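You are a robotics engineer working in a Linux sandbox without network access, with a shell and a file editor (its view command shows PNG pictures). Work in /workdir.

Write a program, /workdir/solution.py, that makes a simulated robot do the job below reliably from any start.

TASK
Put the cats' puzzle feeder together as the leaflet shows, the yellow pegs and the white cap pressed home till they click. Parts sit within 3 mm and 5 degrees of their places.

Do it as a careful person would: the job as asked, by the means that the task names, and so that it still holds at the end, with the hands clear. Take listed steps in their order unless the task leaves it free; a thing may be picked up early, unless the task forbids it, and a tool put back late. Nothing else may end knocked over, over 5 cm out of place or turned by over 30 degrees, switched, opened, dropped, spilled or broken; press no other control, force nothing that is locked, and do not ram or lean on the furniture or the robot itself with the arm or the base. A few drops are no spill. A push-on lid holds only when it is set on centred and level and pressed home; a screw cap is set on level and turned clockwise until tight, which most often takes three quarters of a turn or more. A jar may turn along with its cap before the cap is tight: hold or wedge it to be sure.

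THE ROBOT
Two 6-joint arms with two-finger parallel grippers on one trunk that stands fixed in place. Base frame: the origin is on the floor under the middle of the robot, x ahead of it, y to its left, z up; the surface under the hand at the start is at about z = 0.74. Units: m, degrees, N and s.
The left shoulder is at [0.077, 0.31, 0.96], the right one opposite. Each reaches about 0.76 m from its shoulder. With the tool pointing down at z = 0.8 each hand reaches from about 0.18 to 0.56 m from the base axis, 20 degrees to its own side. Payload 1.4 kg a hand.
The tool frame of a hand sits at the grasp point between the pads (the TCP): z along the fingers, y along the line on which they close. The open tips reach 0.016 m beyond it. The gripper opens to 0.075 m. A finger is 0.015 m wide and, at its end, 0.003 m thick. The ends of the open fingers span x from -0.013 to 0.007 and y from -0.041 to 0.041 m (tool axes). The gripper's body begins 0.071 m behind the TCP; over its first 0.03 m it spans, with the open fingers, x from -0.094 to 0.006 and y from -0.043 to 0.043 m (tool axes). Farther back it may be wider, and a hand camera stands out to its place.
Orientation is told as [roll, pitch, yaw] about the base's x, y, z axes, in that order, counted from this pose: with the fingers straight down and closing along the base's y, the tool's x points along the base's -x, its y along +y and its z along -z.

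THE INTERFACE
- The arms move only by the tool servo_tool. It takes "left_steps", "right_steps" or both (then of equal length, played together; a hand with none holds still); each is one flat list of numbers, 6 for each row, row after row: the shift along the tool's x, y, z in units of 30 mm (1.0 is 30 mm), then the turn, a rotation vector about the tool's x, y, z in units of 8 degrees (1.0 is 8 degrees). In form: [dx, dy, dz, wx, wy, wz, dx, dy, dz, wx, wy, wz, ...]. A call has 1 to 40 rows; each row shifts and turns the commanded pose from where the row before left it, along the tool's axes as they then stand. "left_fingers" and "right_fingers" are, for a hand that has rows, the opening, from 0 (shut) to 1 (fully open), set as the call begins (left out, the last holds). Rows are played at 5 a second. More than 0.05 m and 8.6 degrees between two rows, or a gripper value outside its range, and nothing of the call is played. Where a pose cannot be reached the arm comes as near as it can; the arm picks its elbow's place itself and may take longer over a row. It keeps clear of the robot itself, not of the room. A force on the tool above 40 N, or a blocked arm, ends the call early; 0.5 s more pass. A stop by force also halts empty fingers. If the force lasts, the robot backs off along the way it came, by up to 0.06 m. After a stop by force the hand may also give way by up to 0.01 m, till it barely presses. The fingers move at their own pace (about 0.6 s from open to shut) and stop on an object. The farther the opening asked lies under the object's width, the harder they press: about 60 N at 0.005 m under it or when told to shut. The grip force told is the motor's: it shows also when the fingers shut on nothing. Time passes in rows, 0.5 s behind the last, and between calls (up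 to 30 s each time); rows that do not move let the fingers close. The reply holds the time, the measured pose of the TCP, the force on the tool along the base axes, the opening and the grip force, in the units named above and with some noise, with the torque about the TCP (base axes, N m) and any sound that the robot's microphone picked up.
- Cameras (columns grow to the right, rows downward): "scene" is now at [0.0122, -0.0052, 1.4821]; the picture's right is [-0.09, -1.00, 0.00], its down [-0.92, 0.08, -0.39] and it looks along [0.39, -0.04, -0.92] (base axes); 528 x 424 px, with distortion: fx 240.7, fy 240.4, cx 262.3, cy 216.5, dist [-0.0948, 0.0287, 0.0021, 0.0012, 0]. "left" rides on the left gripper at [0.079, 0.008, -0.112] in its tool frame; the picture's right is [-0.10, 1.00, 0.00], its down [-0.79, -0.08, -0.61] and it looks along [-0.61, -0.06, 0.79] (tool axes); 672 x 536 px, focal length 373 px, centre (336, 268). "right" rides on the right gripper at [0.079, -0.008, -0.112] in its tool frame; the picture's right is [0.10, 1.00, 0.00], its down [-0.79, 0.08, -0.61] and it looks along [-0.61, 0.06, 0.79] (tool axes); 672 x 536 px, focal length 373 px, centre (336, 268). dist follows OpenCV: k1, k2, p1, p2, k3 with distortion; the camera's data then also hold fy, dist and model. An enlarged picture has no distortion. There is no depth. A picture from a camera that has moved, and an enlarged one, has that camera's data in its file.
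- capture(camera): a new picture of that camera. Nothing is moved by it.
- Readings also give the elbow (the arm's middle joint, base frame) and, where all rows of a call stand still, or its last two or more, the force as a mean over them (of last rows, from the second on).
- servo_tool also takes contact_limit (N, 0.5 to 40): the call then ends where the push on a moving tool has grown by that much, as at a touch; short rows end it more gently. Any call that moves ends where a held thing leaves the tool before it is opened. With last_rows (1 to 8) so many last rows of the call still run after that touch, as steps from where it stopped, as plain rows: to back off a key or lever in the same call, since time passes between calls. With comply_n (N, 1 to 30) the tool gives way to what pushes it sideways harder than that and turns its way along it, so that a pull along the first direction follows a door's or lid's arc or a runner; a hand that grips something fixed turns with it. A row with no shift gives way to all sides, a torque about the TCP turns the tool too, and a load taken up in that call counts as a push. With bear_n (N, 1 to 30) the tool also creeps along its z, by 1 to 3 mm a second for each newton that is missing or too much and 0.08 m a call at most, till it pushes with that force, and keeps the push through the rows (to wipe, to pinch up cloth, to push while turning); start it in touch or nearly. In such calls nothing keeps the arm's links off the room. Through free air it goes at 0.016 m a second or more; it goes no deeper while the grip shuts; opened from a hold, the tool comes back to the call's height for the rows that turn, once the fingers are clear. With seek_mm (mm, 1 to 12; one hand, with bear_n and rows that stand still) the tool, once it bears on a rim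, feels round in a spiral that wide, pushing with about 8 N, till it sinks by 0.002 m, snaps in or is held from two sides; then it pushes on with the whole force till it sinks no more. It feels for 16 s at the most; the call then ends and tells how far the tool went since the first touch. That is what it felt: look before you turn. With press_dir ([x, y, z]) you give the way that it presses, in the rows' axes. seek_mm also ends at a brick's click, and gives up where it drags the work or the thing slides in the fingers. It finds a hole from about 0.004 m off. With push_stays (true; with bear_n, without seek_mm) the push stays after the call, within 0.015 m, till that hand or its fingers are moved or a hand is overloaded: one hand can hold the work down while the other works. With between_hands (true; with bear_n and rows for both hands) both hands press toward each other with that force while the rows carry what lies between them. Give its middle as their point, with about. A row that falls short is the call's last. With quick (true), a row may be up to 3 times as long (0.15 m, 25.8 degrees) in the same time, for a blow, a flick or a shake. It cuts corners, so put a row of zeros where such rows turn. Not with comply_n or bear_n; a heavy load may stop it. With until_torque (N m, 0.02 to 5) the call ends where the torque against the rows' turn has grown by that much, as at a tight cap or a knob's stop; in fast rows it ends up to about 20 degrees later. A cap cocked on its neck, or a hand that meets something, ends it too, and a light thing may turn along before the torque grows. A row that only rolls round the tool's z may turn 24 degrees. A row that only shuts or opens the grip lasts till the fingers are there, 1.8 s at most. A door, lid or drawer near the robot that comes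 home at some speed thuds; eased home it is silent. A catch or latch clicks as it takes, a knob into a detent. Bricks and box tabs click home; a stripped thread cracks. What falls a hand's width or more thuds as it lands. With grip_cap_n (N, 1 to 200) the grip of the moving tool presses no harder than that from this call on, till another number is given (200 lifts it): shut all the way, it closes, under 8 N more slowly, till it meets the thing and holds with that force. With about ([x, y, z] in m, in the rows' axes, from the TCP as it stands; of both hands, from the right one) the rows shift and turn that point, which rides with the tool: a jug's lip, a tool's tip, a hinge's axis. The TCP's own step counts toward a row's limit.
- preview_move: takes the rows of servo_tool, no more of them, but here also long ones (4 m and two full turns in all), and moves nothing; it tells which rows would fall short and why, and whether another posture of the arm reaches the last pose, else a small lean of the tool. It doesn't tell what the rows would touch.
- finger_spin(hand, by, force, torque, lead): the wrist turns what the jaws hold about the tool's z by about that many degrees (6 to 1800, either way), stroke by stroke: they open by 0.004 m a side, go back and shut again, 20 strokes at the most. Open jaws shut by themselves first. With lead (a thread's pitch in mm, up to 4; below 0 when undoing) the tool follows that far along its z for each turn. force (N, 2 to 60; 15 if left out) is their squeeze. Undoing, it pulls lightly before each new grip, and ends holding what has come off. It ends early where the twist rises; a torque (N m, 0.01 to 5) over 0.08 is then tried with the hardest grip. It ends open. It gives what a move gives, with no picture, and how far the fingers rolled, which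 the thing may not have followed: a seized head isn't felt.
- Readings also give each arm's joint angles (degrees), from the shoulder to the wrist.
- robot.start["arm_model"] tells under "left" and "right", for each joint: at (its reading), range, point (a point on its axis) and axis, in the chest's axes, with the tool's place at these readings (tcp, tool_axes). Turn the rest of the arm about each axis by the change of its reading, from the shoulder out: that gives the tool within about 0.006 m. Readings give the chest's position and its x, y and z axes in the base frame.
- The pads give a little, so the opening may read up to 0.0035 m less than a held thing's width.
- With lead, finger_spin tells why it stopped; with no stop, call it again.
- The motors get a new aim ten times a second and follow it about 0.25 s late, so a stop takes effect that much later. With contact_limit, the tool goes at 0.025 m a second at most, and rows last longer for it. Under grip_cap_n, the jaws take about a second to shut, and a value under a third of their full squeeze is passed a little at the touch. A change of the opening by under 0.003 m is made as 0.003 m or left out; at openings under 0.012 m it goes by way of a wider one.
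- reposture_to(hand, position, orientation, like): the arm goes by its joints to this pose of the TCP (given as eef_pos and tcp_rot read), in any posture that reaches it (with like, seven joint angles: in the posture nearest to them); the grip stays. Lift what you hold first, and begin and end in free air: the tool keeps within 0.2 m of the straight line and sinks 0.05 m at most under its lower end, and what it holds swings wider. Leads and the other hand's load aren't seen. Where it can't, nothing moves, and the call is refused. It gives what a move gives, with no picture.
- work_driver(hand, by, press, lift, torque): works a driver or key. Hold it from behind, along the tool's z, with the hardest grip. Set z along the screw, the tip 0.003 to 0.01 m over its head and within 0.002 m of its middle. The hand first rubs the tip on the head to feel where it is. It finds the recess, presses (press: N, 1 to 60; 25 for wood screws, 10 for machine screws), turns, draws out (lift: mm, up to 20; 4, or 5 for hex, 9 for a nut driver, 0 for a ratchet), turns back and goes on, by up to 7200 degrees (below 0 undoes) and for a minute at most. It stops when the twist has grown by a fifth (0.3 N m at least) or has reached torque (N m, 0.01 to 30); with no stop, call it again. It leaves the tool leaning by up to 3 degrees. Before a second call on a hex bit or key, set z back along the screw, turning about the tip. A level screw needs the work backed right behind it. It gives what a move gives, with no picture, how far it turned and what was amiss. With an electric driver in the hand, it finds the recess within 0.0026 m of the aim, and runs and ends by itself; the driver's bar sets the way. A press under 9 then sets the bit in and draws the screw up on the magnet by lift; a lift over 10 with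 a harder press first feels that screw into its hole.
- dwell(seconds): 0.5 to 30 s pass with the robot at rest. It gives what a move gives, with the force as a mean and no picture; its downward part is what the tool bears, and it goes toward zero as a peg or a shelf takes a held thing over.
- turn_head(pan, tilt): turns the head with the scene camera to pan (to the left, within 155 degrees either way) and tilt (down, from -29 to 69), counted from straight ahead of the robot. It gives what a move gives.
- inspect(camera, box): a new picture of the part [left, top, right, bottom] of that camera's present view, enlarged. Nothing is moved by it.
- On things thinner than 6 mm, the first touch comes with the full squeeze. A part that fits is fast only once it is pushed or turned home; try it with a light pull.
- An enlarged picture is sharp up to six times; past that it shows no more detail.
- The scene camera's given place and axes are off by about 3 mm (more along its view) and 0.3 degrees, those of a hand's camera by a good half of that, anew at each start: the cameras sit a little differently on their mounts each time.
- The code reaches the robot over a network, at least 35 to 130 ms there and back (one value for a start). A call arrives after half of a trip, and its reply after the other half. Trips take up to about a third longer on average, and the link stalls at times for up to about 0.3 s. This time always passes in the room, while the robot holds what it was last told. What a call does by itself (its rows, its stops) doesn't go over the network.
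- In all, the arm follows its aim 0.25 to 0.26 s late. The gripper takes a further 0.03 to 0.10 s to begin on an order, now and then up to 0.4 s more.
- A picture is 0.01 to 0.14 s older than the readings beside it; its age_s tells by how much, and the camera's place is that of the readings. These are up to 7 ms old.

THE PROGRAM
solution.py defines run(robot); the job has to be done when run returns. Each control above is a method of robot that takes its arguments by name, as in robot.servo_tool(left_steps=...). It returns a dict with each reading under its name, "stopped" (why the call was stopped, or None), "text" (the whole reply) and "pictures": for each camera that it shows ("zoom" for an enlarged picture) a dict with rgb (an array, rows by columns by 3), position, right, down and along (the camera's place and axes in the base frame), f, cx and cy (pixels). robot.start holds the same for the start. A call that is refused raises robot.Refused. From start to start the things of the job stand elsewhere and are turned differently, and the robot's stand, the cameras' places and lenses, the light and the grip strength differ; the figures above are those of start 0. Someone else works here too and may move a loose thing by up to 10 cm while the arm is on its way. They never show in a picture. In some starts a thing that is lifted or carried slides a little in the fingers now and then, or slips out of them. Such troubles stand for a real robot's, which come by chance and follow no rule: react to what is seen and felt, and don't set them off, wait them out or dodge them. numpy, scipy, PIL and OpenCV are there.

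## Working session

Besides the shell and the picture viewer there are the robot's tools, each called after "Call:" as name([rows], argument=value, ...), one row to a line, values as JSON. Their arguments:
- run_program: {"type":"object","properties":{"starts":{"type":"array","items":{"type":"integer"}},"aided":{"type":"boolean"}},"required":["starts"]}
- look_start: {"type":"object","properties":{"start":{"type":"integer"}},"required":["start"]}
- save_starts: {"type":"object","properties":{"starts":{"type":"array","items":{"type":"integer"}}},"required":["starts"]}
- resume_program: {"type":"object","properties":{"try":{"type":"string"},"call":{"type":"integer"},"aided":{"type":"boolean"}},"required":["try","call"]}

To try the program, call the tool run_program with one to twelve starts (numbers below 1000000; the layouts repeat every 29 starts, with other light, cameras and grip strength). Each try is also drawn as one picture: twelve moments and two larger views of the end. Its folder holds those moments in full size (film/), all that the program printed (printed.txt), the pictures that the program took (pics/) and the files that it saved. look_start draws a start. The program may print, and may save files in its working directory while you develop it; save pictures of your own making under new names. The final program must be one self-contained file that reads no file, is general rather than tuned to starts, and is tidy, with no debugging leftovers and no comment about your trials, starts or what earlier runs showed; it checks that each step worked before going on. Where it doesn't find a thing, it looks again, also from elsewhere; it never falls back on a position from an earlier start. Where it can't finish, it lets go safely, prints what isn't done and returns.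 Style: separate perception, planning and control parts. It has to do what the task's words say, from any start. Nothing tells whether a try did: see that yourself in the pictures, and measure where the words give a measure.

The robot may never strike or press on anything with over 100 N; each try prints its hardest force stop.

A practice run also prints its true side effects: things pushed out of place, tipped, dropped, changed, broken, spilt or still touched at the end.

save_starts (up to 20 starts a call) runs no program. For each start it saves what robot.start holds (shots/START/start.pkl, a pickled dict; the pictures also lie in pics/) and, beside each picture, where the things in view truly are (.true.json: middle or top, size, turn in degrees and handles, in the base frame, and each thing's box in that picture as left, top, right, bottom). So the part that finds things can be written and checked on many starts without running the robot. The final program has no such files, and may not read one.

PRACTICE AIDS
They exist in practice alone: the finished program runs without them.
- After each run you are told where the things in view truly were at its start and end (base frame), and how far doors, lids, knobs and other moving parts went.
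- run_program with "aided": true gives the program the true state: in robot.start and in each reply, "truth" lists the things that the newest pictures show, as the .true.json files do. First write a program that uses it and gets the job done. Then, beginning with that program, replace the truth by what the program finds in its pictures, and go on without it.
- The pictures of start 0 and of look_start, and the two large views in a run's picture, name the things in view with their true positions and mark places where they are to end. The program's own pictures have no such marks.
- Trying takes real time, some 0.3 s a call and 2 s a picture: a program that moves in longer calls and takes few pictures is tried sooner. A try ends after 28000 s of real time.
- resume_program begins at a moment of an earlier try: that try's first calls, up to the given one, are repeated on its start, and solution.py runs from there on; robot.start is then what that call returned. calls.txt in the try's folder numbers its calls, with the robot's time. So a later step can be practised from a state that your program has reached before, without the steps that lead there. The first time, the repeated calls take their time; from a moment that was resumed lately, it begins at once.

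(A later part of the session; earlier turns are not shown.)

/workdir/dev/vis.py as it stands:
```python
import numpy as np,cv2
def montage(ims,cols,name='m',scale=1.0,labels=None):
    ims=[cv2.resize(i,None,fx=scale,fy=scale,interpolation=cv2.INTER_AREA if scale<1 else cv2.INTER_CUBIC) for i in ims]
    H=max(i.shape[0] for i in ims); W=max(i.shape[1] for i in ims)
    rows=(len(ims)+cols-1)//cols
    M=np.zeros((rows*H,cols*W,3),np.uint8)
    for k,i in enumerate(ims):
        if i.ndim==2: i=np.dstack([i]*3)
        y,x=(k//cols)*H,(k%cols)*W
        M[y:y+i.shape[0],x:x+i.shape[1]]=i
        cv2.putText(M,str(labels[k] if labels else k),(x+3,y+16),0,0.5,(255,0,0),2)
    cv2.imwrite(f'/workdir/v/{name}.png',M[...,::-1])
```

```bash
cd /workdir && cat src/g_planning.py
```

```text
# ======================================================================================================================
# Planning: room to move
# ======================================================================================================================

TIP_POINTS = surface_points(finger_pieces(1, 0, FINGER[:3]), 0.0035)
SHANK_POINTS = surface_points(finger_pieces(1, 0, FINGER[2:]), 0.008)
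BODY_POINTS = surface_points([PALM] + WRIST_AND_CAMERA, 0.014)
AXLE_POINTS = surface_points([AXLE_PIECE], 0.003)
LENS = np.array([0.079, 0, -0.112])
RELEASE = 0.016  # by how much the fingers open to let go
NO_WAY = -1000.0  # the merit of what can't be done; what is easy has a merit near zero


def paired(points, width):
    """Points of one finger, for both fingers at that opening."""
    one = points + width / 2 * Y
    return np.vstack([one, one * (1, -1, 1)])


def hand_points(width):
    return np.vstack([paired(TIP_POINTS, width), paired(SHANK_POINTS, width), BODY_POINTS])


def backed(tool, distance):
    return shifted(tool, -distance * tool[..., :3, 2])


def way_in(tool):
    """The direction from which the fingers come down on both sides of a part: up, as far as their planes allow."""
    return unit(Z - tool[..., 2:3, 1] * tool[..., :3, 1])


class Relief:
    """A map of how high the things on the table reach."""
    LOW, GRAIN, SHAPE = np.array([-0.2, -0.9]), 0.002, (600, 900)

    def __init__(self, boxes, clouds):
        heights = np.full(self.SHAPE, TABLE, np.float32)
        for box in sorted(boxes, key=lambda b: b[:, 2].max()):
            cv2.fillConvexPoly(heights, cv2.convexHull(np.int32(np.stack(self.cells(box)[::-1], 1))), box[:, 2].max())
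        for cloud in clouds:
            np.maximum.at(heights, self.cells(cloud), cloud[:, 2])
        self.maps = {0: cv2.morphologyEx(heights, cv2.MORPH_CLOSE, np.ones((3, 3)))}

    @classmethod
    def of(cls, scene, without=None):
        parts = [seat.within(scene.board) for seat in scene.seated] + [p for p in scene.loose if p is not without]
        return cls(scene.supports() + scene.walls, [apply(scene.board, AXLE_POINTS)] + [p.skin() for p in parts])

    def cells(self, points):
        return tuple(np.clip(np.rint((points[..., k] - self.LOW[k]) / self.GRAIN), 0, self.SHAPE[k] - 1).astype(int)
                     for k in (0, 1))

    def above(self, points, margin=0):
        """How high each point is above the highest thing within the margin round it."""
        if margin not in self.maps:
            self.maps[margin] = cv2.dilate(self.maps[0], np.ones([2 * round(margin / self.GRAIN) + 1] * 2))
        return points[..., 2] - self.maps[margin][self.cells(points)]

    def room(self, tools, points, margin=0):
        """For each pose of a tool, the least height of its points."""
        return self.above(apply(tools, points), margin).min(-1)

    def body_room(self, tools, width):
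        """The room to spare under a hand, its fingertips left out."""
        return np.minimum(self.room(tools, paired(SHANK_POINTS, width), 0.004) - 0.002,
                          self.room(tools, BODY_POINTS, 0.008) - 0.003)


def room_merit(room, plenty):
    return np.where(room > 0, -0.8 * ramp(room, plenty, 0) ** 2, NO_WAY)


def posture_merit(model, tools, lift=0.05, load=0.3):
    """Rates tool poses by the reach to spare, there and higher up, and by the wrist's lever for a push downward."""
    read = model.read(tools, 1)
    q, margin = solve_arm(read, model.side)
    margin = np.minimum(margin, solve_arm(raised(read, lift), model.side)[1] + 2)
    lever = np.linalg.norm((arm_frames(q, model.side)[0][..., 3, :] - read[..., :3, 3])[..., :2], axis=-1)
    merit = -ramp(margin, 13, 2) ** 2 - load * (lever / 0.11) ** 2 - 0.15 * (q[..., 5] / 90) ** 2
    return np.where(margin > 2, merit, NO_WAY)


def attainable(q):
    """Joint angles brought within their ranges."""
    low = np.maximum(JOINT_RANGE[:, 0], np.where(np.arange(6) == 2, STRAIGHT_ELBOW, -np.inf))
    return np.clip(q, low, JOINT_RANGE[:, 1])


def joint_way(side, start, goal):
    """Poses on the way from one read pose to another on which the joints turn evenly."""
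    first, last = (attainable(solve_arm(end, side)[0]) for end in (start, goal))
    for count in itertools.count(2):
        poses = forward(np.linspace(first, last, count), side)
        distance, angle = gap(poses[:-1], poses[1:])
        if distance.max() < 0.035 and angle.max() < 7.5:
            return poses


def clear_level(model, start, goal, relief, points):
    """The lowest height of the TCP at which a hand's points pass from over one pose to over another."""
    for level in np.arange(min(start[2, 3], goal[2, 3]), 1.05, 0.012):
        ends = [model.read(raised(end, max(level - end[2, 3], 0)), 2) for end in (start, goal)]
        if relief.room(model.true(joint_way(model.side, *ends)), points, 0.02).min() > 0.022:
            break
    return level


def facing(side, point, tilt, spin):
    """A tool's axes, tilted forward from straight down toward a point and spun about the fingers."""
    return rot(Z, heading(point - shoulder(side))) @ rot(Y, -np.asarray(tilt)) @ rot(Z, spin) @ DOWN


def vantage(model, relief, point, distance, spin=0, least_tilt=0):
    """A pose from which the hand's camera sees a point at about that distance beyond the fingers; or None."""
    tools = backed(pose(facing(model.side, point, np.arange(least_tilt, 50, 5), spin), point), distance)
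    fit = (posture_merit(model, tools, 0.03, 0) > -0.5) & (relief.room(tools, hand_points(OPEN), 0.02) > 0.035)
    return tools[np.argmax(fit)] if fit.any() else None


# ======================================================================================================================
# Planning: grips
# ======================================================================================================================

GRIP = np.dtype([("tool", float, (4, 4)), ("width", float), ("bite", float), ("merit", float), ("family", "U60"),
                 ("seats", bool), ("gives", bool)])
ALL_ROUND = range(0, 360, 15)


def grips_at(point, width, bites, closing=Y, spins=ALL_ROUND, period=15, merit=0.0, seats=False, gives=False):
    """The grips at a point of a part (in millimetres), from all round the line on which the fingers close.

    A bite is how far beyond the TCP that point lies. The grips of a family differ only by the part's symmetry.
    seats and gives tell whether they leave the part free to be seated, or to be taken by the other hand.
    """
    records = []
    for bite, pitch in itertools.product(bites, range(-180, 180, 10)):
        tool = backed(pose(turn_onto(Y, closing) @ rot(Y, -pitch) @ DOWN, np.array(point) / 1000), bite / 1000)
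        records += [(turned @ tool, width / 1000, bite / 1000, merit - 0.08 * (bite - bites[0]),
                     str((*np.int32([*point, *closing * 9]).tolist(), bite, pitch, spin % period)),
                     seats and abs(pitch) <= 30, gives) for spin, turned in zip(spins, pose(rot(Z, spins)))]
    return records


def tunnel_grips():
    turned = dict(spins=(0, 180), period=180)
    records = []
    for y in (-14, 0, 14):
        records += grips_at((0, y, -3), 53, [8], X, merit=-0.02 * abs(y), seats=True, gives=y != 0, **turned)
    for x, z in ((0, 25), (-23, 8), (23, 8)):
        records += grips_at((x, 0, z), 56, [8], merit=-0.5, seats=x == 0, **turned)
    for y, sign in itertools.product((-1, 1), repeat=2):
        for spoke in rot(Y, range(0, -181, -30)) @ X:  # on the wall
            records += grips_at(25 * spoke + (0, 21 * y, 2.5), 3.3, [10], sign * spoke, merit=-0.5, gives=True, **turned)
        for spoke in rot(Y, (-36, -144)) @ X:  # from the arch to the opposite foot
            records += grips_at((0, 17 * y, 2.5) - 3.3 * spoke, 59.5, [6], sign * spoke, merit=-0.7, **turned)
    return records


def grip_table(records):
    return np.array(records, GRIP).view(np.recarray)


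GRIPS = {
    CUP: grip_table(grips_at((0, 0, 8), 46, [8], seats=True)),
    LID: grip_table(grips_at((0, 0, 6), 15, [9], seats=True) + grips_at((0, 0, -8), 48, [10], merit=-0.8, gives=True)),
    TUNNEL: grip_table(tunnel_grips()),
    PEG: grip_table(grips_at((0, 0, 17), 15, [10, 13], seats=True) + grips_at((0, 0, 6), 15.5, [10, 13], merit=-0.1)
                    + grips_at((0, 0, -9), 16, [10, 13], gives=True)
                    + grips_at((0, 0, -3), 16, [10, 13], merit=-0.3, gives=True)
                    + grips_at((0, 0, -26), 9, [10, 12], merit=-0.6, gives=True)
                    + [grip for end in (Z, -Z) for grip in grips_at((0, 0, 0), 58, [11], end, [0], merit=-0.6)]),
    SPINNER: grip_table(grips_at((0, 0, 9), 22, [8, 11], period=90, seats=True)
                        + grips_at((28, 0, -5), 4, [10], spins=range(0, 360, 90), period=90, merit=-0.5, gives=True)),
    CAP: grip_table(grips_at((0, 0, 2), 18, [9, 12], seats=True) + grips_at((0, 0, -2), 18, [9, 12], merit=-0.1)),
}
SKINS = {kind: KDTree(kind.skin) for kind in KINDS}

# How a part may be set down: what points up in its frame, by how much that may be off, and the turnovers still due.
RESTS = {CUP: [(Z, 20, 0), (X, 20, 1)], LID: [(Z, 35, 0)], TUNNEL: [(rot(X, -23) @ Z, 17, 0), (Y, 15, 1)],
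         PEG: [(X, 35, 0)], SPINNER: [(Z, 35, 0), (X, 25, 1)], CAP: [(Z, 24, 0), (X, 24, 1)]}


def levelled(part):
    """A part's pose; a round one is spun so that its y is level."""
    if part.kind.period:
        return part.pose
    return pose(rot(Z, heading(part.pose[:3, 2])) @ rot(Y, part.tilt), part.position)


def touches(kind, tools, points):
    """Whether a hand's points meet a part, for each pose of the tool in the part's frame."""
    return np.isfinite(SKINS[kind].query(apply(tools, points), distance_upper_bound=0.0026)[0]).any(-1)


def rest_merit(kind, rotations):
    """Rates the orientations in which a part might be let go on the table."""
    x, y, z = np.abs(rotations[..., 2, 0]), np.abs(rotations[..., 2, 1]), rotations[..., 2, 2]
    up = np.stack([x, y, z] if kind is TUNNEL else [np.hypot(x, y), 0 * z, z], -1)
    offs = [(angle_between(up, rest) / tolerance, due) for rest, tolerance, due in RESTS[kind]]
    return np.max([np.where(off < 1, -0.7 * off ** 2 - 3 * due, NO_WAY) for off, due in offs], 0)


def gripped(part, tool, grip):
    """A part in the tool's frame, once the fingers have shut on it and brought it into line."""
    held = inverse(tool) @ part.pose
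    bite = apply(held @ grip.tool, grip.bite * Z)
    held = turned_about(held, bite, turn_onto((held @ grip.tool)[:3, 1], Y))
    return Part(part.kind, shifted(held, -bite[1] * Y))


def motion_onto(part, other):
    """The motion that takes a part to another's place with the least turn that its symmetry allows."""
    rotation = turn_onto(part.pose[:3, 2], other.pose[:3, 2])
    if part.kind.period:
        turns = other.pose[:3, :3] @ rot(Z, range(0, 360, part.kind.period)) @ part.pose[:3, :3].T
        rotation = max(turns, key=np.trace)
    return pose(rotation, other.position - rotation @ part.position)


def landing_miss(foot, entry, eye):
    """How far beside its entry a part's foot stands, going by the line of sight on which it was seen."""
    return (foot + (foot - eye) * (entry[2] - foot[2]) / (foot[2] - eye[2])) - entry


# ======================================================================================================================
# Planning: how a part gets to its seat
# ======================================================================================================================

@dataclass(eq=False)
class Move:
    """A pose for one hand's tool."""
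    merit: float = NO_WAY
    side: str = None
    tool: np.ndarray = None

    def __bool__(self):
        return bool(self.merit > NO_WAY / 2)


@dataclass(eq=False)
class Pick(Move):
    """Taking a part: with which grip, how far the fingers are open before, and how far they scoop it along y."""
    part: Part = None
    grip: np.record = None
    opening: float = OPEN
    scoop: float = 0.0


class Seating(Move):
    """The pose in which the held part is seated."""


class PutDown(Move):
    """The pose in which the held part is let go on the table."""


@dataclass(eq=False)
class Handover(Move):
    """The pose in which the held part is offered, and how the other hand takes it."""
    taking: Pick = None


def best_of(sort, side, merits, tools):
    return sort(merits.max(), side, tools[np.argmax(merits)]) if len(merits) else sort()


def by_merit(move):
    return move.merit


def other_side(side):
    return "left" if side == "right" else "right"


class Planner:
    """Plans the way of one loose part to one seat: directly, through the other hand, or by way of the table."""
    PUT_DOWN_COST = 2.5
    MEETINGS = [(x, 0, z) for x in (0.30, 0.37) for z in (0.86, 0.90)]

    def __init__(self, scene, part, seat, models):
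        self.scene, self.part, self.kind, self.models = scene, part, part.kind, models
        self.seat, self.relief = seat.within(scene.board), Relief.of(scene, part)
        self.handover_cost = 1.0 if self.kind is PEG else 3.5
        self.seating_merits = {}

    def finger_gap(self, tools, widths, sign):
        """How far from the part one finger finds room; under zero where it has to scoop the part aside."""
        free = [self.relief.room(shifted(tools, sign * (widths / 2 + out)[:, None] * tools[:, :3, 1]),
                                 TIP_POINTS * (1, sign, 1)) > 0.0005 for out in np.arange(-5, 19) / 1000]
        return (np.cumprod(free, 0).sum(0) - 6) / 1000

    def picks(self, side, skew):
        """The best way to pick the part up for each family of grips, with the fingers that far askew."""
        part = Part(self.kind, levelled(self.part))
        grips, tools = GRIPS[self.kind], part.pose @ GRIPS[self.kind].tool
        keep = (np.abs(tools[:, 2, 1]) < 0.42) & (tools[:, 2, 2] < -0.45)
        grips, tools = grips[keep], tools[keep]
        bites = tools[:, :3, 3] + grips.bite[:, None] * tools[:, :3, 2]
        tools = turned_about(tools, bites, rot(Z, skew))
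        upper = part.skin()[part.skin()[:, 2] > part.position[2]]
        keep = posture_merit(self.models[side], tools) > NO_WAY / 2
        grips, tools = grips[keep], tools[keep]
        merits = grips.merit - 3 * tools[:, 2, 1] ** 2 - abs(skew) / 25 - 6 * np.mean(self.relief.above(upper) < -0.004)
        gaps = np.array([self.finger_gap(tools, grips.width, sign) for sign in (1, -1)])
        spare = gaps.sum(0)
        merits -= (1.4 * np.sum(ramp(gaps, 0.011, -0.005) ** 2, 0) + ramp(spare, 0.012, 0.004)) * (1 + abs(skew) / 20)
        places = gaps - np.minimum(spare / 3, 0.0035)
        places = np.minimum(places, np.maximum(0.007, 0.009 - places[::-1]))
        openings, scoops = grips.width + places.sum(0), np.minimum(places[0], 0) - np.minimum(places[1], 0)
        merits[(spare < 0.004) | (gaps.min(0) < -0.0055) | (openings > OPEN)] = NO_WAY
        centred = shifted(tools, (places[0] - places[1])[:, None] / 2 * tools[:, :3, 1])
        merits += posture_merit(self.models[side], centred, load=0.15)
        best = {}
        for k in np.argsort(-merits)[:np.sum(merits > NO_WAY / 2)]:
            if grips.family[k] in best and best[grips.family[k]].merit >= merits[k]:
                continue
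            merit = merits[k] + room_merit(self.relief.body_room(centred[k], openings[k]), 0.015)
            way = inverse(part.pose) @ shifted(tools[k], np.outer([0, 0.008, 0.016, 0.03], way_in(tools[k])))
            if (merit > best.get(grips.family[k], Move()).merit + 1e-6 and merit > NO_WAY / 2
                    and not touches(self.kind, way, hand_points(grips.width[k] + 0.009 + abs(skew) / 3000)).any()):
                best[grips.family[k]] = Pick(merit, side, centred[k], part, grips[k], openings[k], scoops[k])
        return list(best.values())

    def seating(self, side, held, width):
        """How a hand seats the part that it holds (given in the tool's frame)."""
        tools = self.seat.pose @ pose(rot(Z, range(0, 360, self.kind.period or 10))) @ inverse(held.pose)
        merits = posture_merit(self.models[side], tools, self.kind.depth + 0.04, 0.9 if self.kind.clicks else 0.4)
        tools, merits = tools[merits > NO_WAY / 2], merits[merits > NO_WAY / 2]
        merits += room_merit(self.relief.room(tools, paired(TIP_POINTS, width + RELEASE), 0.002), 0.003)
        merits += room_merit(self.relief.body_room(tools, width + RELEASE), 0.015)
        entry = self.seat.entry
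        sights = entry + np.linspace(0.15, 0.7, 20)[:, None] * (apply(tools, LENS) - entry)[:, None]
        merits -= 0.6 * (self.relief.above(sights, 0.004).min(-1, initial=1) < 0)
        return best_of(Seating, side, merits - NO_WAY ** 2 * (angle_between(held.pose[:3, 2], -Z) > 42), tools)

    def seating_merit(self, side, grip):
        if (side, grip.family) not in self.seating_merits:
            seating = self.seating(side, Part(self.kind, inverse(grip.tool)), grip.width) if grip.seats else Move()
            self.seating_merits[side, grip.family] = seating.merit
        return self.seating_merits[side, grip.family]

    def seating_grips(self, side):
        """The grips with which a hand seats the part well; their merit is that of seating it."""
        grips = GRIPS[self.kind][GRIPS[self.kind].seats].copy()
        grips.merit += [self.seating_merit(side, grip) for grip in grips]
        return grips[grips.merit > max(grips.merit.max() - 0.25, NO_WAY / 2)]

    def handover(self, side, held, width):
        """How a hand passes the part that it holds to the other hand."""
        taker = other_side(side)
        grips = self.seating_grips(taker)
        giver = KDTree(np.vstack([hand_points(width), hand_points(width + RELEASE)]))
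        takings = []
        for grip in grips:
            tool, points = held.pose @ grip.tool, hand_points(grip.width + RELEASE)
            space = giver.query(apply(backed(tool, np.array([[0], [0.03]])), points), distance_upper_bound=0.012)[0].min()
            if space > 0.005 and not touches(self.kind, grip.tool, hand_points(grip.width + 0.009)):
                takings.append(Pick(grip.merit - 0.8 * ramp(space, 0.012, 0.005), taker, tool, held, grip,
                                    min(grip.width + RELEASE, OPEN)))
        tilt, spin, lean = np.array(list(itertools.product(range(-15, 76, 15), range(-105, 106, 15), range(0, 76, 15)))).T
        offers = np.concatenate([pose(rot(X, -lean * SIDE[side]) @ facing(side, np.array(point), tilt, spin), point)
                                 for point in self.MEETINGS]) @ pose(position=-held.position)
        merits = self.meeting_merit(side, offers, width)
        offers, merits = offers[merits > NO_WAY / 2], merits[merits > NO_WAY / 2]
        best = Handover()
        for taking in sorted(takings, key=by_merit, reverse=True)[:24]:
            totals = merits + taking.merit - self.handover_cost
            hopeful = totals > best.merit
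            totals[hopeful] += self.meeting_merit(taker, offers[hopeful] @ taking.tool, taking.opening)
            if totals.max(initial=NO_WAY) > max(best.merit, NO_WAY / 2):
                best = Handover(totals.max(), side, offers[np.argmax(totals)], taking)
        return best

    def meeting_merit(self, side, tools, width):
        """Rates a hand's poses for a handover: within easy reach, low, and with its wrist on its own side."""
        margin = np.minimum(solve_arm(tools, side)[1], solve_arm(backed(tools, 0.06), side)[1])
        outward = apply(tools, (-0.04, 0, -0.17))[:, 1] * SIDE[side]
        merits = np.where((margin > 9) & (outward > 0.04) & (tools[:, 2, 2] < 0), 0.0, NO_WAY)
        fit = merits == 0
        merits[fit] = (room_merit(self.relief.room(tools[fit], hand_points(width)[::7], 0.02) - 0.02, 0.02)
                       - 0.5 * ramp(margin[fit], 25, 9) ** 2 - 0.3 * ramp(outward[fit], 0.12, 0.04)
                       - 2 * (tools[fit, 2, 3] - 0.85))
        return merits

    def free_spots(self, side):
        """Clear places on the table, and how well they suit the hand that is to pick the part up again."""
        server = max(SIDE, key=lambda s: self.seating_grips(s).merit.max(initial=NO_WAY))
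        fetcher = other_side(server) if self.kind is PEG else server
        spots = np.array(list(itertools.product(np.arange(0.27, 0.55, 0.025), np.arange(-0.5, 0.51, 0.025), [TABLE])))
        inland = [cv2.pointPolygonTest(np.float32(self.scene.table[:, :2]), spot[:2], True) for spot in spots.tolist()]
        merits = (-4 * np.abs(reach_to(fetcher, spots) - 0.33) - 8 * np.maximum(reach_to(side, spots) - 0.45, 0)
                  - 0.5 * ramp(np.array(inland), 0.13, 0.07) - 0.4 * (self.relief.above(spots, 0.08) < -0.002))
        merits[(np.array(inland) < 0.06) | (self.relief.above(spots, round(self.kind.radius + 0.02, 2)) < -0.002)] = NO_WAY
        best = np.argsort(-merits)[:6]
        return spots[best], merits[best]

    def put_down(self, side, held, width):
        """How a hand sets the part down where, and turned so that, it is easier to take."""
        yaw, tilt, roll = np.array(list(itertools.product(ALL_ROUND, range(-35, 51, 5), (-15, 0, 15)))).T
        turns = pose(rot(Z, yaw) @ rot(Y, -tilt) @ rot(X, roll) @ DOWN)
        rests = rest_merit(self.kind, turns @ held.pose) - np.abs(roll) / 50 - self.PUT_DOWN_COST
        turns, rests = turns[rests > NO_WAY / 2], rests[rests > NO_WAY / 2]
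        feet = apply(turns, held.position)
        feet[:, 2] = apply(turns, held.skin())[..., 2].min(-1, initial=1)
        spots, spot_merits = self.free_spots(side)
        tools = shifted(turns, spots[:, None] - feet).reshape(-1, 4, 4)
        merits = np.add.outer(spot_merits, rests).ravel() + posture_merit(self.models[side], tools, load=0.1)
        tools, merits = tools[merits > NO_WAY / 2], merits[merits > NO_WAY / 2]
        merits += room_merit(self.relief.room(tools, paired(TIP_POINTS, width + RELEASE)) + 0.001, 0.002)
        merits += room_merit(self.relief.body_room(tools, width + RELEASE), 0.012)
        return best_of(PutDown, side, merits, tools)

    def onward(self, side, held, width):
        """The best next move with the part in a hand."""
        best = self.seating(side, held, width)
        if best.merit < -self.handover_cost and self.kind not in (CUP, CAP):
            best = max(best, self.handover(side, held, width), key=by_merit)
        if best.merit < -self.PUT_DOWN_COST:
            best = max(best, self.put_down(side, held, width), key=by_merit)
        return best


def reach_to(side, points):
    return np.linalg.norm((points - shoulder(side))[..., :2], axis=-1)


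def choose_pick(planners, failed):
    """The planner and the pick that promise the best way to the seat; picks like those that failed count less."""
    best, best_merit = (None, Pick()), NO_WAY / 2
    for skews in ([0], [-20, 20]):
        options = [(planner, pick) for planner in planners for side in SIDE for skew in skews
                   for pick in planner.picks(side, skew)]
        for (_, pick), tool in itertools.product(options, failed):
            distance, angle = gap(pick.tool, tool)
            pick.merit -= 0.8 * ramp(distance + angle / 1000, 0.06, 0.0)
        options.sort(key=lambda option: -option[1].merit)
        routes = [(Planner.seating, 0, [o for o in options if o[1].grip.seats]),
                  (Planner.handover, planners[0].handover_cost, [o for o in options if o[1].grip.gives][:10]),
                  (Planner.put_down, Planner.PUT_DOWN_COST, options[:40])]
        for onward, cost, fitting in routes:
            for planner, pick in fitting:
                if pick.merit - cost > best_merit + 0.2:
                    held = Part(planner.kind, inverse(pick.grip.tool))
                    merit = pick.merit + onward(planner, pick.side, held, pick.grip.width).merit
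                    if VERBOSE: print('   ', onward.__name__, pick.side, pick.grip.family, round(pick.merit, 2), round(merit, 2))  #dbg
                    if merit > best_merit:
                        best, best_merit = (planner, pick), merit
        if best_merit > -4:
            break
    return best


# ======================================================================================================================
# Planning: the order of work, and drawing the board near
# ======================================================================================================================

# Which hand usually seats each kind, and how far from its shoulder it does so with ease.
SERVERS = {CUP: ("left", 0.54), LID: ("left", 0.54), TUNNEL: ("right", 0.50), PEG: ("left", 0.50),
           SPINNER: ("right", 0.51), CAP: ("right", 0.51)}

BOARD_DRAG = 0.125  # the radius at which the board's friction acts against turning


def next_seat(scene):
    """Of the leaflet's first unfinished step, the seat that is farthest away; None once all is done."""
    due = [seat for seat in SEATS if seat not in scene.seated]
    return max((seat for seat in due if seat.kind is due[0].kind), default=None,
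               key=lambda seat: reach_to(SERVERS[seat.kind][0], seat.within(scene.board).position))


def remoteness(boards, seated):
    """By how much the farthest empty seats lie beyond easy reach, for poses of the board."""
    beyond = [reach_to(SERVERS[seat.kind][0], apply(boards, seat.position)) - SERVERS[seat.kind][1]
              for seat in SEATS if seat not in seated]
    return 0.015 * np.log(np.sum(np.exp(np.array(beyond) / 0.015), 0) / 2)


def board_handles(seated):
    """Where the board can be pinched: by the axle, or by the walls round empty wells.

    Gives the middle, the width, the ways in which the fingers can close, and how far they may be tilted.
    """
    handles = [((*AXLE, 0.046), 0.008, ALL_ROUND, 40)] if is_free(AXLE, seated) else []
    if all(is_free(well, seated) for well in WELLS):
        handles += [((x, 0.0893, 0.023), 0.0213, (0, 180), 20) for x, _ in WELLS]
        handles += [((x, 0.055, 0.023), width, (90, 270), 20)
                    for x, width in ((-0.1318, 0.0363), (-0.045, 0.0426), (0.045, 0.0426), (0.1318, 0.0363))]
    return handles


def trailed(board, handle, shifts, steps=12):
    """The board's poses while it is drawn along each shift by a handle that lets it swivel."""
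    boards = [np.broadcast_to(board, (len(shifts), 4, 4))]
    for _ in range(steps):
        point = apply(boards[-1], handle)
        lever = (point - boards[-1][:, :3, 3]) * (1, 1, 0)
        swivel = np.cross(lever, shifts / steps) / (BOARD_DRAG ** 2 + np.sum(lever ** 2, -1, keepdims=True))
        boards.append(shifted(turned_about(boards[-1], point, turn(swivel)), shifts / steps))
    return np.stack(boards, 1)


@dataclass(eq=False)
class Drag(Move):
    """Pinching the board, and the motions that draw it near."""
    width: float = 0.0
    motions: np.ndarray = None


def plan_drag(scene, models):
    """The drag that brings the empty seats best within reach without the board's meeting anything."""
    relief = Relief.of(scene)
    beside_board = [part.skin() for part in scene.loose if part.position[2] < TABLE + BOARD_TOP + 0.005
                    or np.any(np.abs(apply(inverse(scene.board), part.position)[:2]) > BOARD_HALF)]
    ground = Relief(scene.trays + scene.walls, beside_board)
    outline = surface_points([BOARD_PIECE * (1, 1, 0) + (0, 0, 1e-5) * (BOARD_PIECE > 0)], 0.012)
    outline = outline[np.any(np.abs(outline[:, :2]) > BOARD_HALF - 0.004, 1)]
    shifts = np.array(list(itertools.product(np.arange(-0.24, 0.061, 0.015), np.arange(-0.18, 0.181, 0.015), [0])))
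    front = scene.table[:, 0].min()
    best = Drag()
    for middle, width, spins, steepest in board_handles(scene.seated):
        boards = trailed(scene.board, np.array(middle), shifts)
        swept = apply(boards[:, 2::2], outline)
        merits = (-25 * np.maximum(remoteness(boards[:, -1], scene.seated), -0.01) - np.linalg.norm(shifts, axis=1)
                  - 0.5 * (ground.above(swept[:, -1], 0.026).min(-1) < -0.002))
        merits[(ground.above(swept, 0.008).min((1, 2)) < -0.002) | (swept[:, -1, :, 0].min(-1) < front + 0.02)] = NO_WAY
        chosen = np.argsort(-merits)[:40]
        motions, merits = boards[chosen] @ inverse(scene.board), merits[chosen]
        spin, tilt = np.array(list(itertools.product(spins, range(-20, steepest + 1, 10)))).T
        tools = scene.board @ backed(pose(rot(Z, spin) @ rot(Y, -tilt) @ DOWN, middle), 0.009)
        for side in SIDE:
            starts = (posture_merit(models[side], tools, load=0.15) - np.abs(tilt) / steepest * 0.3
                      + room_merit(relief.body_room(tools, width + RELEASE), 0.01))
            for k in np.argsort(-starts)[:min(6, np.sum(starts > NO_WAY / 2))]:
                ends = motions[:, -1] @ tools[k]
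                totals = (merits + 0.4 * (starts[k] + posture_merit(models[side], ends, load=0.15))
                          + room_merit(ground.body_room(ends, width + RELEASE), 0.01))
                if totals.max() > max(best.merit, NO_WAY / 4):
                    best = Drag(totals.max(), side, tools[k], width, motions[np.argmax(totals)])
    return best
```

```bash
cd /workdir && cat src/f_hands.py && cat dev/dbg.py && cat dev/lk.py && cat dev/build.py
```

```text
# ======================================================================================================================
# Perception: what the hands' cameras tell
# ======================================================================================================================

def about(origin, other):
    """The matrix that turns a twist about one origin into the same motion as a twist about another."""
    return np.block([[np.eye(3), np.cross(other - origin, np.eye(3))], [np.zeros((3, 3)), np.eye(3)]])


class ArmModel:
    """Learns by how much a tool's true pose differs from what the motors tell (a Kalman filter).

    The unknowns are offsets of the joints, the tool and the arm's base, the joints' sag and play under the links'
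    weight, and a remainder that holds only near the place where it was measured.
    """
    LASTING = np.r_[[0.04] * 6, [0.003] * 3, [0.02] * 3, [0.004] * 3, [0.02] * 3, 0.003, 0.003, 0.01, 0.01, [0.01] * 3]
    LOCAL = np.r_[[0.0015] * 3, [0.005] * 3]
    LOCAL_REACH = 0.15
    MASSES = np.array([1.4, 1.0, 0.45, 0.4, 0.6])

    def __init__(self, side):
        self.side = side
        self.state = np.zeros(len(self.LASTING) + 6)
        self.covariance = np.diag(np.r_[self.LASTING, self.LOCAL] ** 2)
        self.measured_at = np.eye(4)

    def design(self, read):
        """The tool's twist for each unknown."""
        points, axes, _ = arm_frames(solve_arm(read, self.side)[0], self.side)
        joints = np.swapaxes(np.concatenate([np.cross(axes, read[..., None, :3, 3] - points), axes], -1), -1, -2)
        middles = np.stack([points[..., 1:3, :].mean(-2), points[..., 2:4, :].mean(-2), points[..., 3, :],
                            points[..., 4, :], apply(read, (-0.04, 0, -0.11))], -2)
        moments = np.triu(np.tile(self.MASSES, (5, 1))) @ middles - np.cumsum(self.MASSES[::-1])[::-1, None] * points[..., 1:, :]
        torques = np.sum(np.cross(moments, -9.8 * Z) * axes[..., 1:, :], -1)[..., None, :]
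        tool, plain = np.zeros(joints.shape), np.broadcast_to(np.eye(6), joints.shape)
        tool[..., :3, :3] = tool[..., 3:, 3:] = read[..., :3, :3]
        return np.concatenate([joints, tool, plain, joints[..., 1:5] * torques[..., :4],
                               joints[..., 3:] * np.tanh(torques[..., 2:] / 0.05), plain], -1)

    def fading(self, read):
        """The share of each unknown that holds at a pose: the remainder fades with the way from where it was measured."""
        distance, angle = gap(read, self.measured_at)
        kept = np.exp(-((distance + 0.002 * angle) / self.LOCAL_REACH) ** 2 / 2)
        return np.where(np.arange(len(self.state)) < len(self.LASTING), 1.0, kept[..., None])

    def belief(self, read):
        """The state and its covariance at a pose."""
        fading = self.fading(read)
        fresh = np.diag(np.r_[0 * self.LASTING, (1.08 - fading[-1] ** 2) * self.LOCAL ** 2])
        return fading * self.state, self.covariance * np.outer(fading, fading) + fresh

    def true(self, read):
        return nudged(read, (self.design(read) @ (self.fading(read) * self.state)[..., None])[..., 0])

    def read(self, true, rounds=3):
        """What the motors tell when the tool is at that pose."""
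        read = true
        for _ in range(rounds):
            read = nudged(read, twist_between(self.true(read), true))
        return read

    def spread(self, read, origin):
        """The covariance of the tool's twist about an origin."""
        design = about(read[:3, 3], origin) @ self.design(read)
        return design @ self.belief(read)[1] @ design.T

    def learn(self, read, expected, seen, spread, remaining):
        """Takes in that the hand's camera saw a thing elsewhere than expected.

        spread and remaining are the covariances of that difference before and after the fit.
        """
        state, covariance = self.belief(read)
        design, believed = self.design(read), self.true(read)
        implied = expected @ inverse(seen) @ believed
        change = about(read[:3, 3], expected[:3, 3])
        gain = covariance @ (change @ design).T @ np.linalg.inv(spread)
        self.state = state + gain @ change @ (twist_between(read, implied) - design @ state)
        self.covariance = covariance - gain @ (spread - remaining) @ gain.T
        self.measured_at = read


def find_fingers(view, width):
    """How far off their place a picture, given in the tool's frame, shows the fingertips; or None."""
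    pieces = finger_pieces(1, width / 2, FINGER[1:4]) + finger_pieces(-1, width / 2, FINGER[1:4])

    def measure(hand, reach):
        points, normals = silhouette(view, [apply(hand, piece) for piece in pieces], 1.5)
        tips = points[:, 2] > hand[2, 3] - 0.029
        return [find_edges(view, points[tips], normals[tips], reach * view.scale(np.zeros(3)), view.cover([]),
                           hollow_strength)]
    hand, _, edges = refine(np.eye(4), measure, spread_of(0.002, 0.01), (0.007, 0.005, 0.003, 0.002, 0.001))
    found, looked = agreement(edges, 0.0004)
    return hand[:3, 3] if found > 0.6 * looked else None


def hand_mask(view, tool, width):
    return view.cover([apply(tool, piece) for piece in hand_pieces(width)], 0.0007 * view.scale(tool[:3, 3]) + 1)


def slide_board(view, board, seated, hidden, reach):
    """Turns the board about the camera, by so many pixels at most, to where its edges best meet the picture's."""
    brightness = np.log(cv2.GaussianBlur(view.rgb.sum(2), (0, 0), 2) + 0.05)
    yellowness = np.log(cv2.GaussianBlur((view.rgb[..., 0] + 0.02) / (view.rgb[..., 2] + 0.02), (0, 0), 2))
    slopes = [[np.pad(g * ~hidden, 2 * reach) for g in np.gradient(image)] for image in (brightness, -yellowness)]
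    shifts = np.arange(-reach, reach + 1, 2)

    def swung(rotvec):
        return view.camera @ pose(turn(rotvec)) @ inverse(view.camera)
    best = (-np.inf, board)
    for roll, nearer in itertools.product(np.radians(np.arange(-4, 5) * reach / 32), np.array([-1, 0, 1]) * reach / 8000):
        guess = shifted(swung(roll * Z) @ board, nearer * view.camera[:3, 2])
        total = -0.0002 * np.float32(np.add.outer(shifts ** 2, shifts ** 2)) * (64 / reach) ** 2
        outlines = board_circles(view, guess, seated, 8), rectangle_rim(view, guess, BOARD_HALF, BOARD_TOP, 0.008)
        for (points, normals), (down, right) in zip(outlines, slopes):
            pixels = view.project(points)
            seen = view.inside(pixels, 1 - reach) & (view.local(points)[:, 2] > 0.03)
            for (x, y), (nx, ny) in zip(pixels[seen].astype(int) + reach, np.float32(normals[seen])):
                window = np.s_[y:y + 2 * reach + 1:2, x:x + 2 * reach + 1:2]
                total += np.clip(right[window] * nx + down[window] * ny, -0.05, 0.05)
        _, score, _, (x, y) = cv2.minMaxLoc(total)
        if score > best[0]:
            best = (score, swung(np.array([-shifts[y], shifts[x], 0]) / view.f) @ guess)
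    return best[1]


def spot_board(view, board, seated, hidden, spread):
    """Fits the board in a hand's picture. Returns its pose, the covariance and the share of edges found."""
    def fit(start):
        seen, remaining, edges = refine(start, lambda b, reach: board_edges(view, b, seated, reach, hidden), spread,
                                        (0.005, 0.003, 0.002, 0.0012, 0.0008), board)
        found, looked = agreement(edges)
        return seen, remaining, found / (looked + 10)
    fits = [fit(board)]
    if fits[0][2] < 0.75:
        unsure = np.sqrt(np.trace(spread[3:, 3:])) > 0.03
        fits.append(fit(slide_board(view, board, seated, hidden, 80 if unsure else 40)))
    return max(fits, key=lambda f: f[2])


def polish(view, part, hidden, spread, reaches, expected=None):
    """Fits a part near its pose; its score is the share of edges found."""
    seen, _, edges = refine(part.pose, lambda p, reach: part_edges(view, replace(part, pose=p), reach, hidden),
                            spread, reaches, expected)
    found, looked = agreement(edges)
    return replace(part, pose=seen, score=found / (looked + 4))


def spot_part(view, part, hidden, spread):
    """Looks for a part round about where it is expected."""
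    kind = part.kind
    near, window = view.crop(part.position, 1.5 * kind.radius + 0.03)
    like, hidden = likeness(kind, hsv(near.rgb)), hidden[window]
    guesses = [part.pose]
    if kind is PEG and part.tilt > 45:
        guesses.append(turned_about(part.pose, part.position, rot(Z, 180)))
    if kind is CAP:
        like *= stands_out(near, hsv(near.rgb))
        guesses += [pose(turned, part.position) for turned in resting_turns(CAP)[:2] + resting_turns(CAP)[2::3]]
    fits = []
    for guess in guesses:
        start = match(near, kind, [guess], colour_evidence(kind, like, hidden), 0.022)[0][1]
        reaches = (0.006, 0.004, 0.003, 0.002, 0.001)[2 * (kind is CAP):]
        seen = polish(near, Part(kind, start), hidden, spread, reaches, guess)
        seen.score = rating(near, seen, part_edges(near, seen, 0.001, hidden), like, hidden, 0.0007)
        fits.append(seen)
    return max(fits, key=lambda p: p.score + 0.04 * (p is fits[0]))


def spot_held(view, tool, held, hidden, slack):
    """Fits a part in the fingers, which may have slid or swung about the line on which they close.

    held and the result are given in the tool's frame; slack scales how far it may have moved.
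    """
    frame = np.kron(np.eye(2), tool[:3, :3])
    spread = frame @ spread_of((0.002 * slack, 0.0005, 0.002 * slack), (1, 4 * slack, 1.5)) @ frame.T
    part = held.within(tool)
    seen = polish(view, part, hidden, spread, (0.004, 0.003, 0.002, 0.001, 0.0006)[2 * (slack < 1):])
    if seen.score < 0.7:
        swung = [turned_about(part.pose, apply(tool, 0.008 * Z), rot(tool[:3, 1], a)) for a in range(-40, 41, 10)]
        evidence = colour_evidence(held.kind, likeness(held.kind, hsv(view.rgb)), hidden)
        for _, start in match(view, held.kind, swung, evidence, 0.015)[:4]:
            slid = shifted(start, -tool[:3, 1] * ((start - part.pose)[:3, 3] @ tool[:3, 1]))
            other = polish(view, replace(part, pose=slid), hidden, spread, (0.004, 0.003, 0.002, 0.001, 0.0006))
            if other.score > seen.score + 0.1:
                seen = other
    return seen.within(inverse(tool))



# ---- development only: logging wrappers
_F=open('log.txt','w'); _N=[0]; _T0=time.time(); _CALL=[0]; _SIM=[0]
def _fmt(x):
    if isinstance(x,np.ndarray): return '['+' '.join(f'{v*1000:.1f}' for v in x.ravel())+']'
    if isinstance(x,(float,np.floating)): return f'{x:.2f}'
    return str(x)
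def log(*a): _F.write(f'{_CALL[0]} '+' '.join(_fmt(x) for x in a)+'\n'); _F.flush()
def _tw(a,b):
    t=twist_between(a,b); return '['+' '.join(f'{v*1000:.1f}' for v in t[:3])+' | '+' '.join(f'{v*57.3:.1f}' for v in t[3:])+']'
def _save(tag,view,**kw):
    _N[0]+=1; name=f'L{_CALL[0]:04d}_{tag}'
    jpg=cv2.imencode('.jpg',np.uint8(np.clip(view.rgb*170,0,255)),[1,95,cv2.IMWRITE_JPEG_SAMPLING_FACTOR,cv2.IMWRITE_JPEG_SAMPLING_FACTOR_444])[1]
    def pk(v):
        if isinstance(v,Part): return ('part',v.kind.name,v.pose,v.score,v.sunk)
        if isinstance(v,np.ndarray) and v.dtype==bool: return ('mask',cv2.imencode('.png',np.uint8(v))[1])
        return v
    pickle.dump(dict(jpg=jpg,camera=view.camera,f=view.f,centre=view.centre,**{k:pk(v) for k,v in kw.items()}),open(name+'.pkl','wb'))
def _wrap(name,after):
    f=globals()[name]
    def g(*a,**k):
        r=f(*a,**k); after(r,*a,**k); return r
    globals()[name]=g
def _a(r,view,board,seated,hidden,spread):
    _save('board',view,board=board,seated=[SEATS.index(s) for s in seated],hidden=hidden,spread=spread,seen=r[0]); log('  board',_tw(board,r[0]),'share',r[2])
_wrap('spot_board',_a)
def _a(r,view,part,hidden,spread): _save('part',view,part=part,hidden=hidden,spread=spread,seen=r); log('  part',part.kind.name,r.position-part.position,'turn',turn_apart(part.kind,part.pose,r.pose),'score',r.score)
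_wrap('spot_part',_a)
def _a(r,view,tool,held,hidden,slack): _save('held',view,tool=tool,held=held,hidden=hidden,slack=slack,seen=r.within(tool)); log('  held',held.kind.name,_tw(held.pose,r.pose),'score',r.score)
_wrap('spot_held',_a)
def _a(r,view,width): _save('fingers',view,width=width); log('  fingers',r)
_wrap('find_fingers',_a)
def _a(r,view,seated):
    _save('survey',view,seated=[SEATS.index(s) for s in seated],scene=r and (r.board,[(p.kind.name,p.pose) for p in r.loose],r.trays,r.walls,r.table))
    log('SURVEY',f'real {time.time()-_T0:.0f} cpu {time.process_time():.0f} sim {_SIM[0]:.0f}',*(['none'] if r is None else [r.board[:2,3],heading(r.board[:3,0]),'seated',len(r.seated),'loose',len(r.loose),'trays',len(r.trays)]))
_wrap('survey',_a)
def _desc(side,T):
    q,m=solve_arm(T,side); return f"{side} r{reach_to(side,T[:3,3]):.2f} tilt{angle_between(T[:3,2],-Z):.0f} spin{q[5]:.0f} lean{q[4]:.0f} m{m:.0f}"
def _a(r,*a):
    p=r[1]
    if p: log('PICK',p.part.kind.name,p.part.position,'t',p.part.tilt,'merit',p.merit,_desc(p.side,p.tool),p.grip.family,f'w{p.grip.width*1000:.0f}+{(p.opening-p.grip.width)*1000:.0f} scoop{p.scoop*1000:.0f}')
_wrap('choose_pick',_a)
def _a(r,*a):
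    if r: log('DRAG',_desc(r.side,r.tool),r.width*1000,(r.motions[-1]@a[0].board)[:2,3],heading((r.motions[-1]@a[0].board)[:3,0]))
_wrap('plan_drag',_a)
def _method(cls,name,after):
    f=getattr(cls,name)
    def g(*a,**k):
        r=f(*a,**k); after(r,*a,**k); return r
    setattr(cls,name,g)
def _a(r,*a):
    if r: log('ONWARD',type(r).__name__,r.merit,_desc(r.side,r.tool),*([_desc(r.taking.side,r.tool@r.taking.tool)] if isinstance(r,Handover) else [r.tool[:3,3]]))
_method(Planner,'onward',_a)
def _check(s,part,spread,cover=()):
    global polish
    old=polish
    def g(view,part,hidden,spread,reaches):
        r=old(view,part,hidden,spread,reaches); _save('check',view,part=part,hidden=hidden,spread=spread,seen=r); log('  check',part.kind.name,r.position-part.position,'turn',turn_apart(part.kind,part.pose,r.pose),'score',r.score); return r
    polish=g
    try: return _oldcheck(s,part,spread,cover)
    finally: polish=old
_oldcheck=Arm.check_part; Arm.check_part=_check
_method(Arm,'go',lambda r,s,goal,*a,**k: log('    go',s.side[0],_tw(goal,s.tool),'w',s.width*1000) if len(a) and a[0]<.0081 or gap(goal,s.tool)[0]>.012 else None)
_method(Arm,'let_go',lambda r,s: log('  let go z',s.tool[2,3]*1000-740))
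_method(Arm,'grip',lambda r,s,w: log('  grip',s.width*1000))
_method(Arm,'press',lambda r,s,f,n: log('  press',f,n,r,'z',s.tool[2,3]*1000-740))
class _Robot:
    def __init__(s,r): s.r=r; s.start=r.start; s.Refused=r.Refused
    def __getattr__(s,n):
        def g(**k):
            r=getattr(s.r,n)(**k); _CALL[0]+=1; _SIM[0]=r.get('time',_SIM[0])
            if n=='servo_tool':
                extra=[l[:160] for l in r['text'].split('\n') if l and not l.startswith(('left_','right_','chest','head','time')) and 'joints allow' not in l]
                if extra or r['stopped']: log('    !',extra,r['stopped'])
            return r
        return g
_method(Setback,'__init__',lambda r,s,*a: log('SETBACK',*a))
_run=run
def run(robot):
    try: _run(_Robot(robot))
    except Exception: traceback.print_exc(file=sys.stdout); log(traceback.format_exc())
    log('END',f'real {time.time()-_T0:.0f} cpu {time.process_time():.0f} sim {_SIM[0]:.0f}')
from lib import *
from vis import *
import glob,sys,os
K={k.name:k for k in KINDS}
def rd(run,n=None):
    f=run if n is None else sorted(glob.glob(f'/workdir/runs/{run}*/L{n:04d}_*.pkl'))[0]
    d=pickle.load(open(f,'rb')); d['tag']=f.split('_')[-1][:-4]; d['file']=f
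    d['view']=View(np.float32(cv2.imdecode(d['jpg'],1))/170,d['camera'],d['f'],d['centre'])
    for k,v in list(d.items()):
        if isinstance(v,tuple) and isinstance(v[0],str): d[k]=Part(K[v[1]],*v[2:]) if v[0]=='part' else cv2.imdecode(v[1],0)>0
    if 'seated' in d: d['seated']=[SEATS[i] for i in d['seated']]
    return d
def files(run,tag='*'): return sorted(glob.glob(f'/workdir/runs/{run}*/L*_{tag}.pkl'))
def dots(v,edges,hidden=None,tol=.0006):
    im=np.uint8(np.clip(v.rgb*255,0,255))
    if hidden is not None: im[hidden^(cv2.erode(np.uint8(hidden),np.ones((3,3)))>0)]=(255,0,255)
    for e in edges:
        if not len(e.points): continue
        t=max(.9,tol*v.scale(e.points.mean(0)))
        for p,d,w in zip(v.project(e.points),e.offsets,e.weights):
            cv2.circle(im,tuple(np.int32(np.rint(p*4))),7,(0,255,0) if w>.5 and abs(d)<t else (255,0,0) if w>.5 else (0,0,255),-1,shift=2)
    return im
def scene_from(d):
    B,parts,trays,walls,table=d['scene']; return Scene(B,d['seated'],[Part(K[n],p) for n,p in parts],trays,walls,table)
def show(d):
    v=d['view']
    if d['tag']=='board': return dots(v,board_edges(v,d['seen'],d['seated'],.0008,d['hidden']),d['hidden'])
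    if d['tag']=='survey':
        im=np.uint8(np.clip(v.rgb*255,0,255))
        if d['scene']:
            sc=scene_from(d)
            for pcs in [[p] for p in sc.supports()]+[p.pieces() for p in sc.loose]:
                for p in v.project(silhouette(v,pcs,5)[0]): cv2.circle(im,tuple(np.int32(np.clip(p,-9,9999))),1,(255,0,0),-1)
        return im[:,200:-200]
    if d['tag']=='fingers': return dots(v,[])
    return dots(v,part_edges(v,d['seen'],.0006,d['hidden']),d['hidden'])
if __name__=='__main__':
    a=[x for x in sys.argv[1:] if '=' not in x]; o=dict(x.split('=') for x in sys.argv[1:] if '=' in x)
    ims=[];lab=[];run=None
    for x in a:
        if '_' in x: run=x+'/../'+x if 0 else x; continue
        ims.append(show(rd(glob.glob(f'/workdir/runs/{run}/L{int(x):04d}_*.pkl')[0]))); lab.append(run[4:].replace('start','')+':'+x)
    montage(ims,int(o.get('c',3)),scale=float(o.get('s',.85)),labels=lab)
import sys,glob
final='--final' in sys.argv
extra=[a for a in sys.argv[1:] if not a.startswith('--')]
files=sorted(glob.glob('/workdir/src/*.py'))
txt=''.join(open(f).read() for f in files)
if final: txt=''.join(l for l in txt.splitlines(True) if not l.rstrip().endswith('#dbg')).rstrip()+'\n'
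open('/workdir/dev/lib.py','w').write(txt)
if '--lib' not in sys.argv:
    open('/workdir/solution.py','w').write(txt+''.join('\n'+open(f).read() for f in extra))
```

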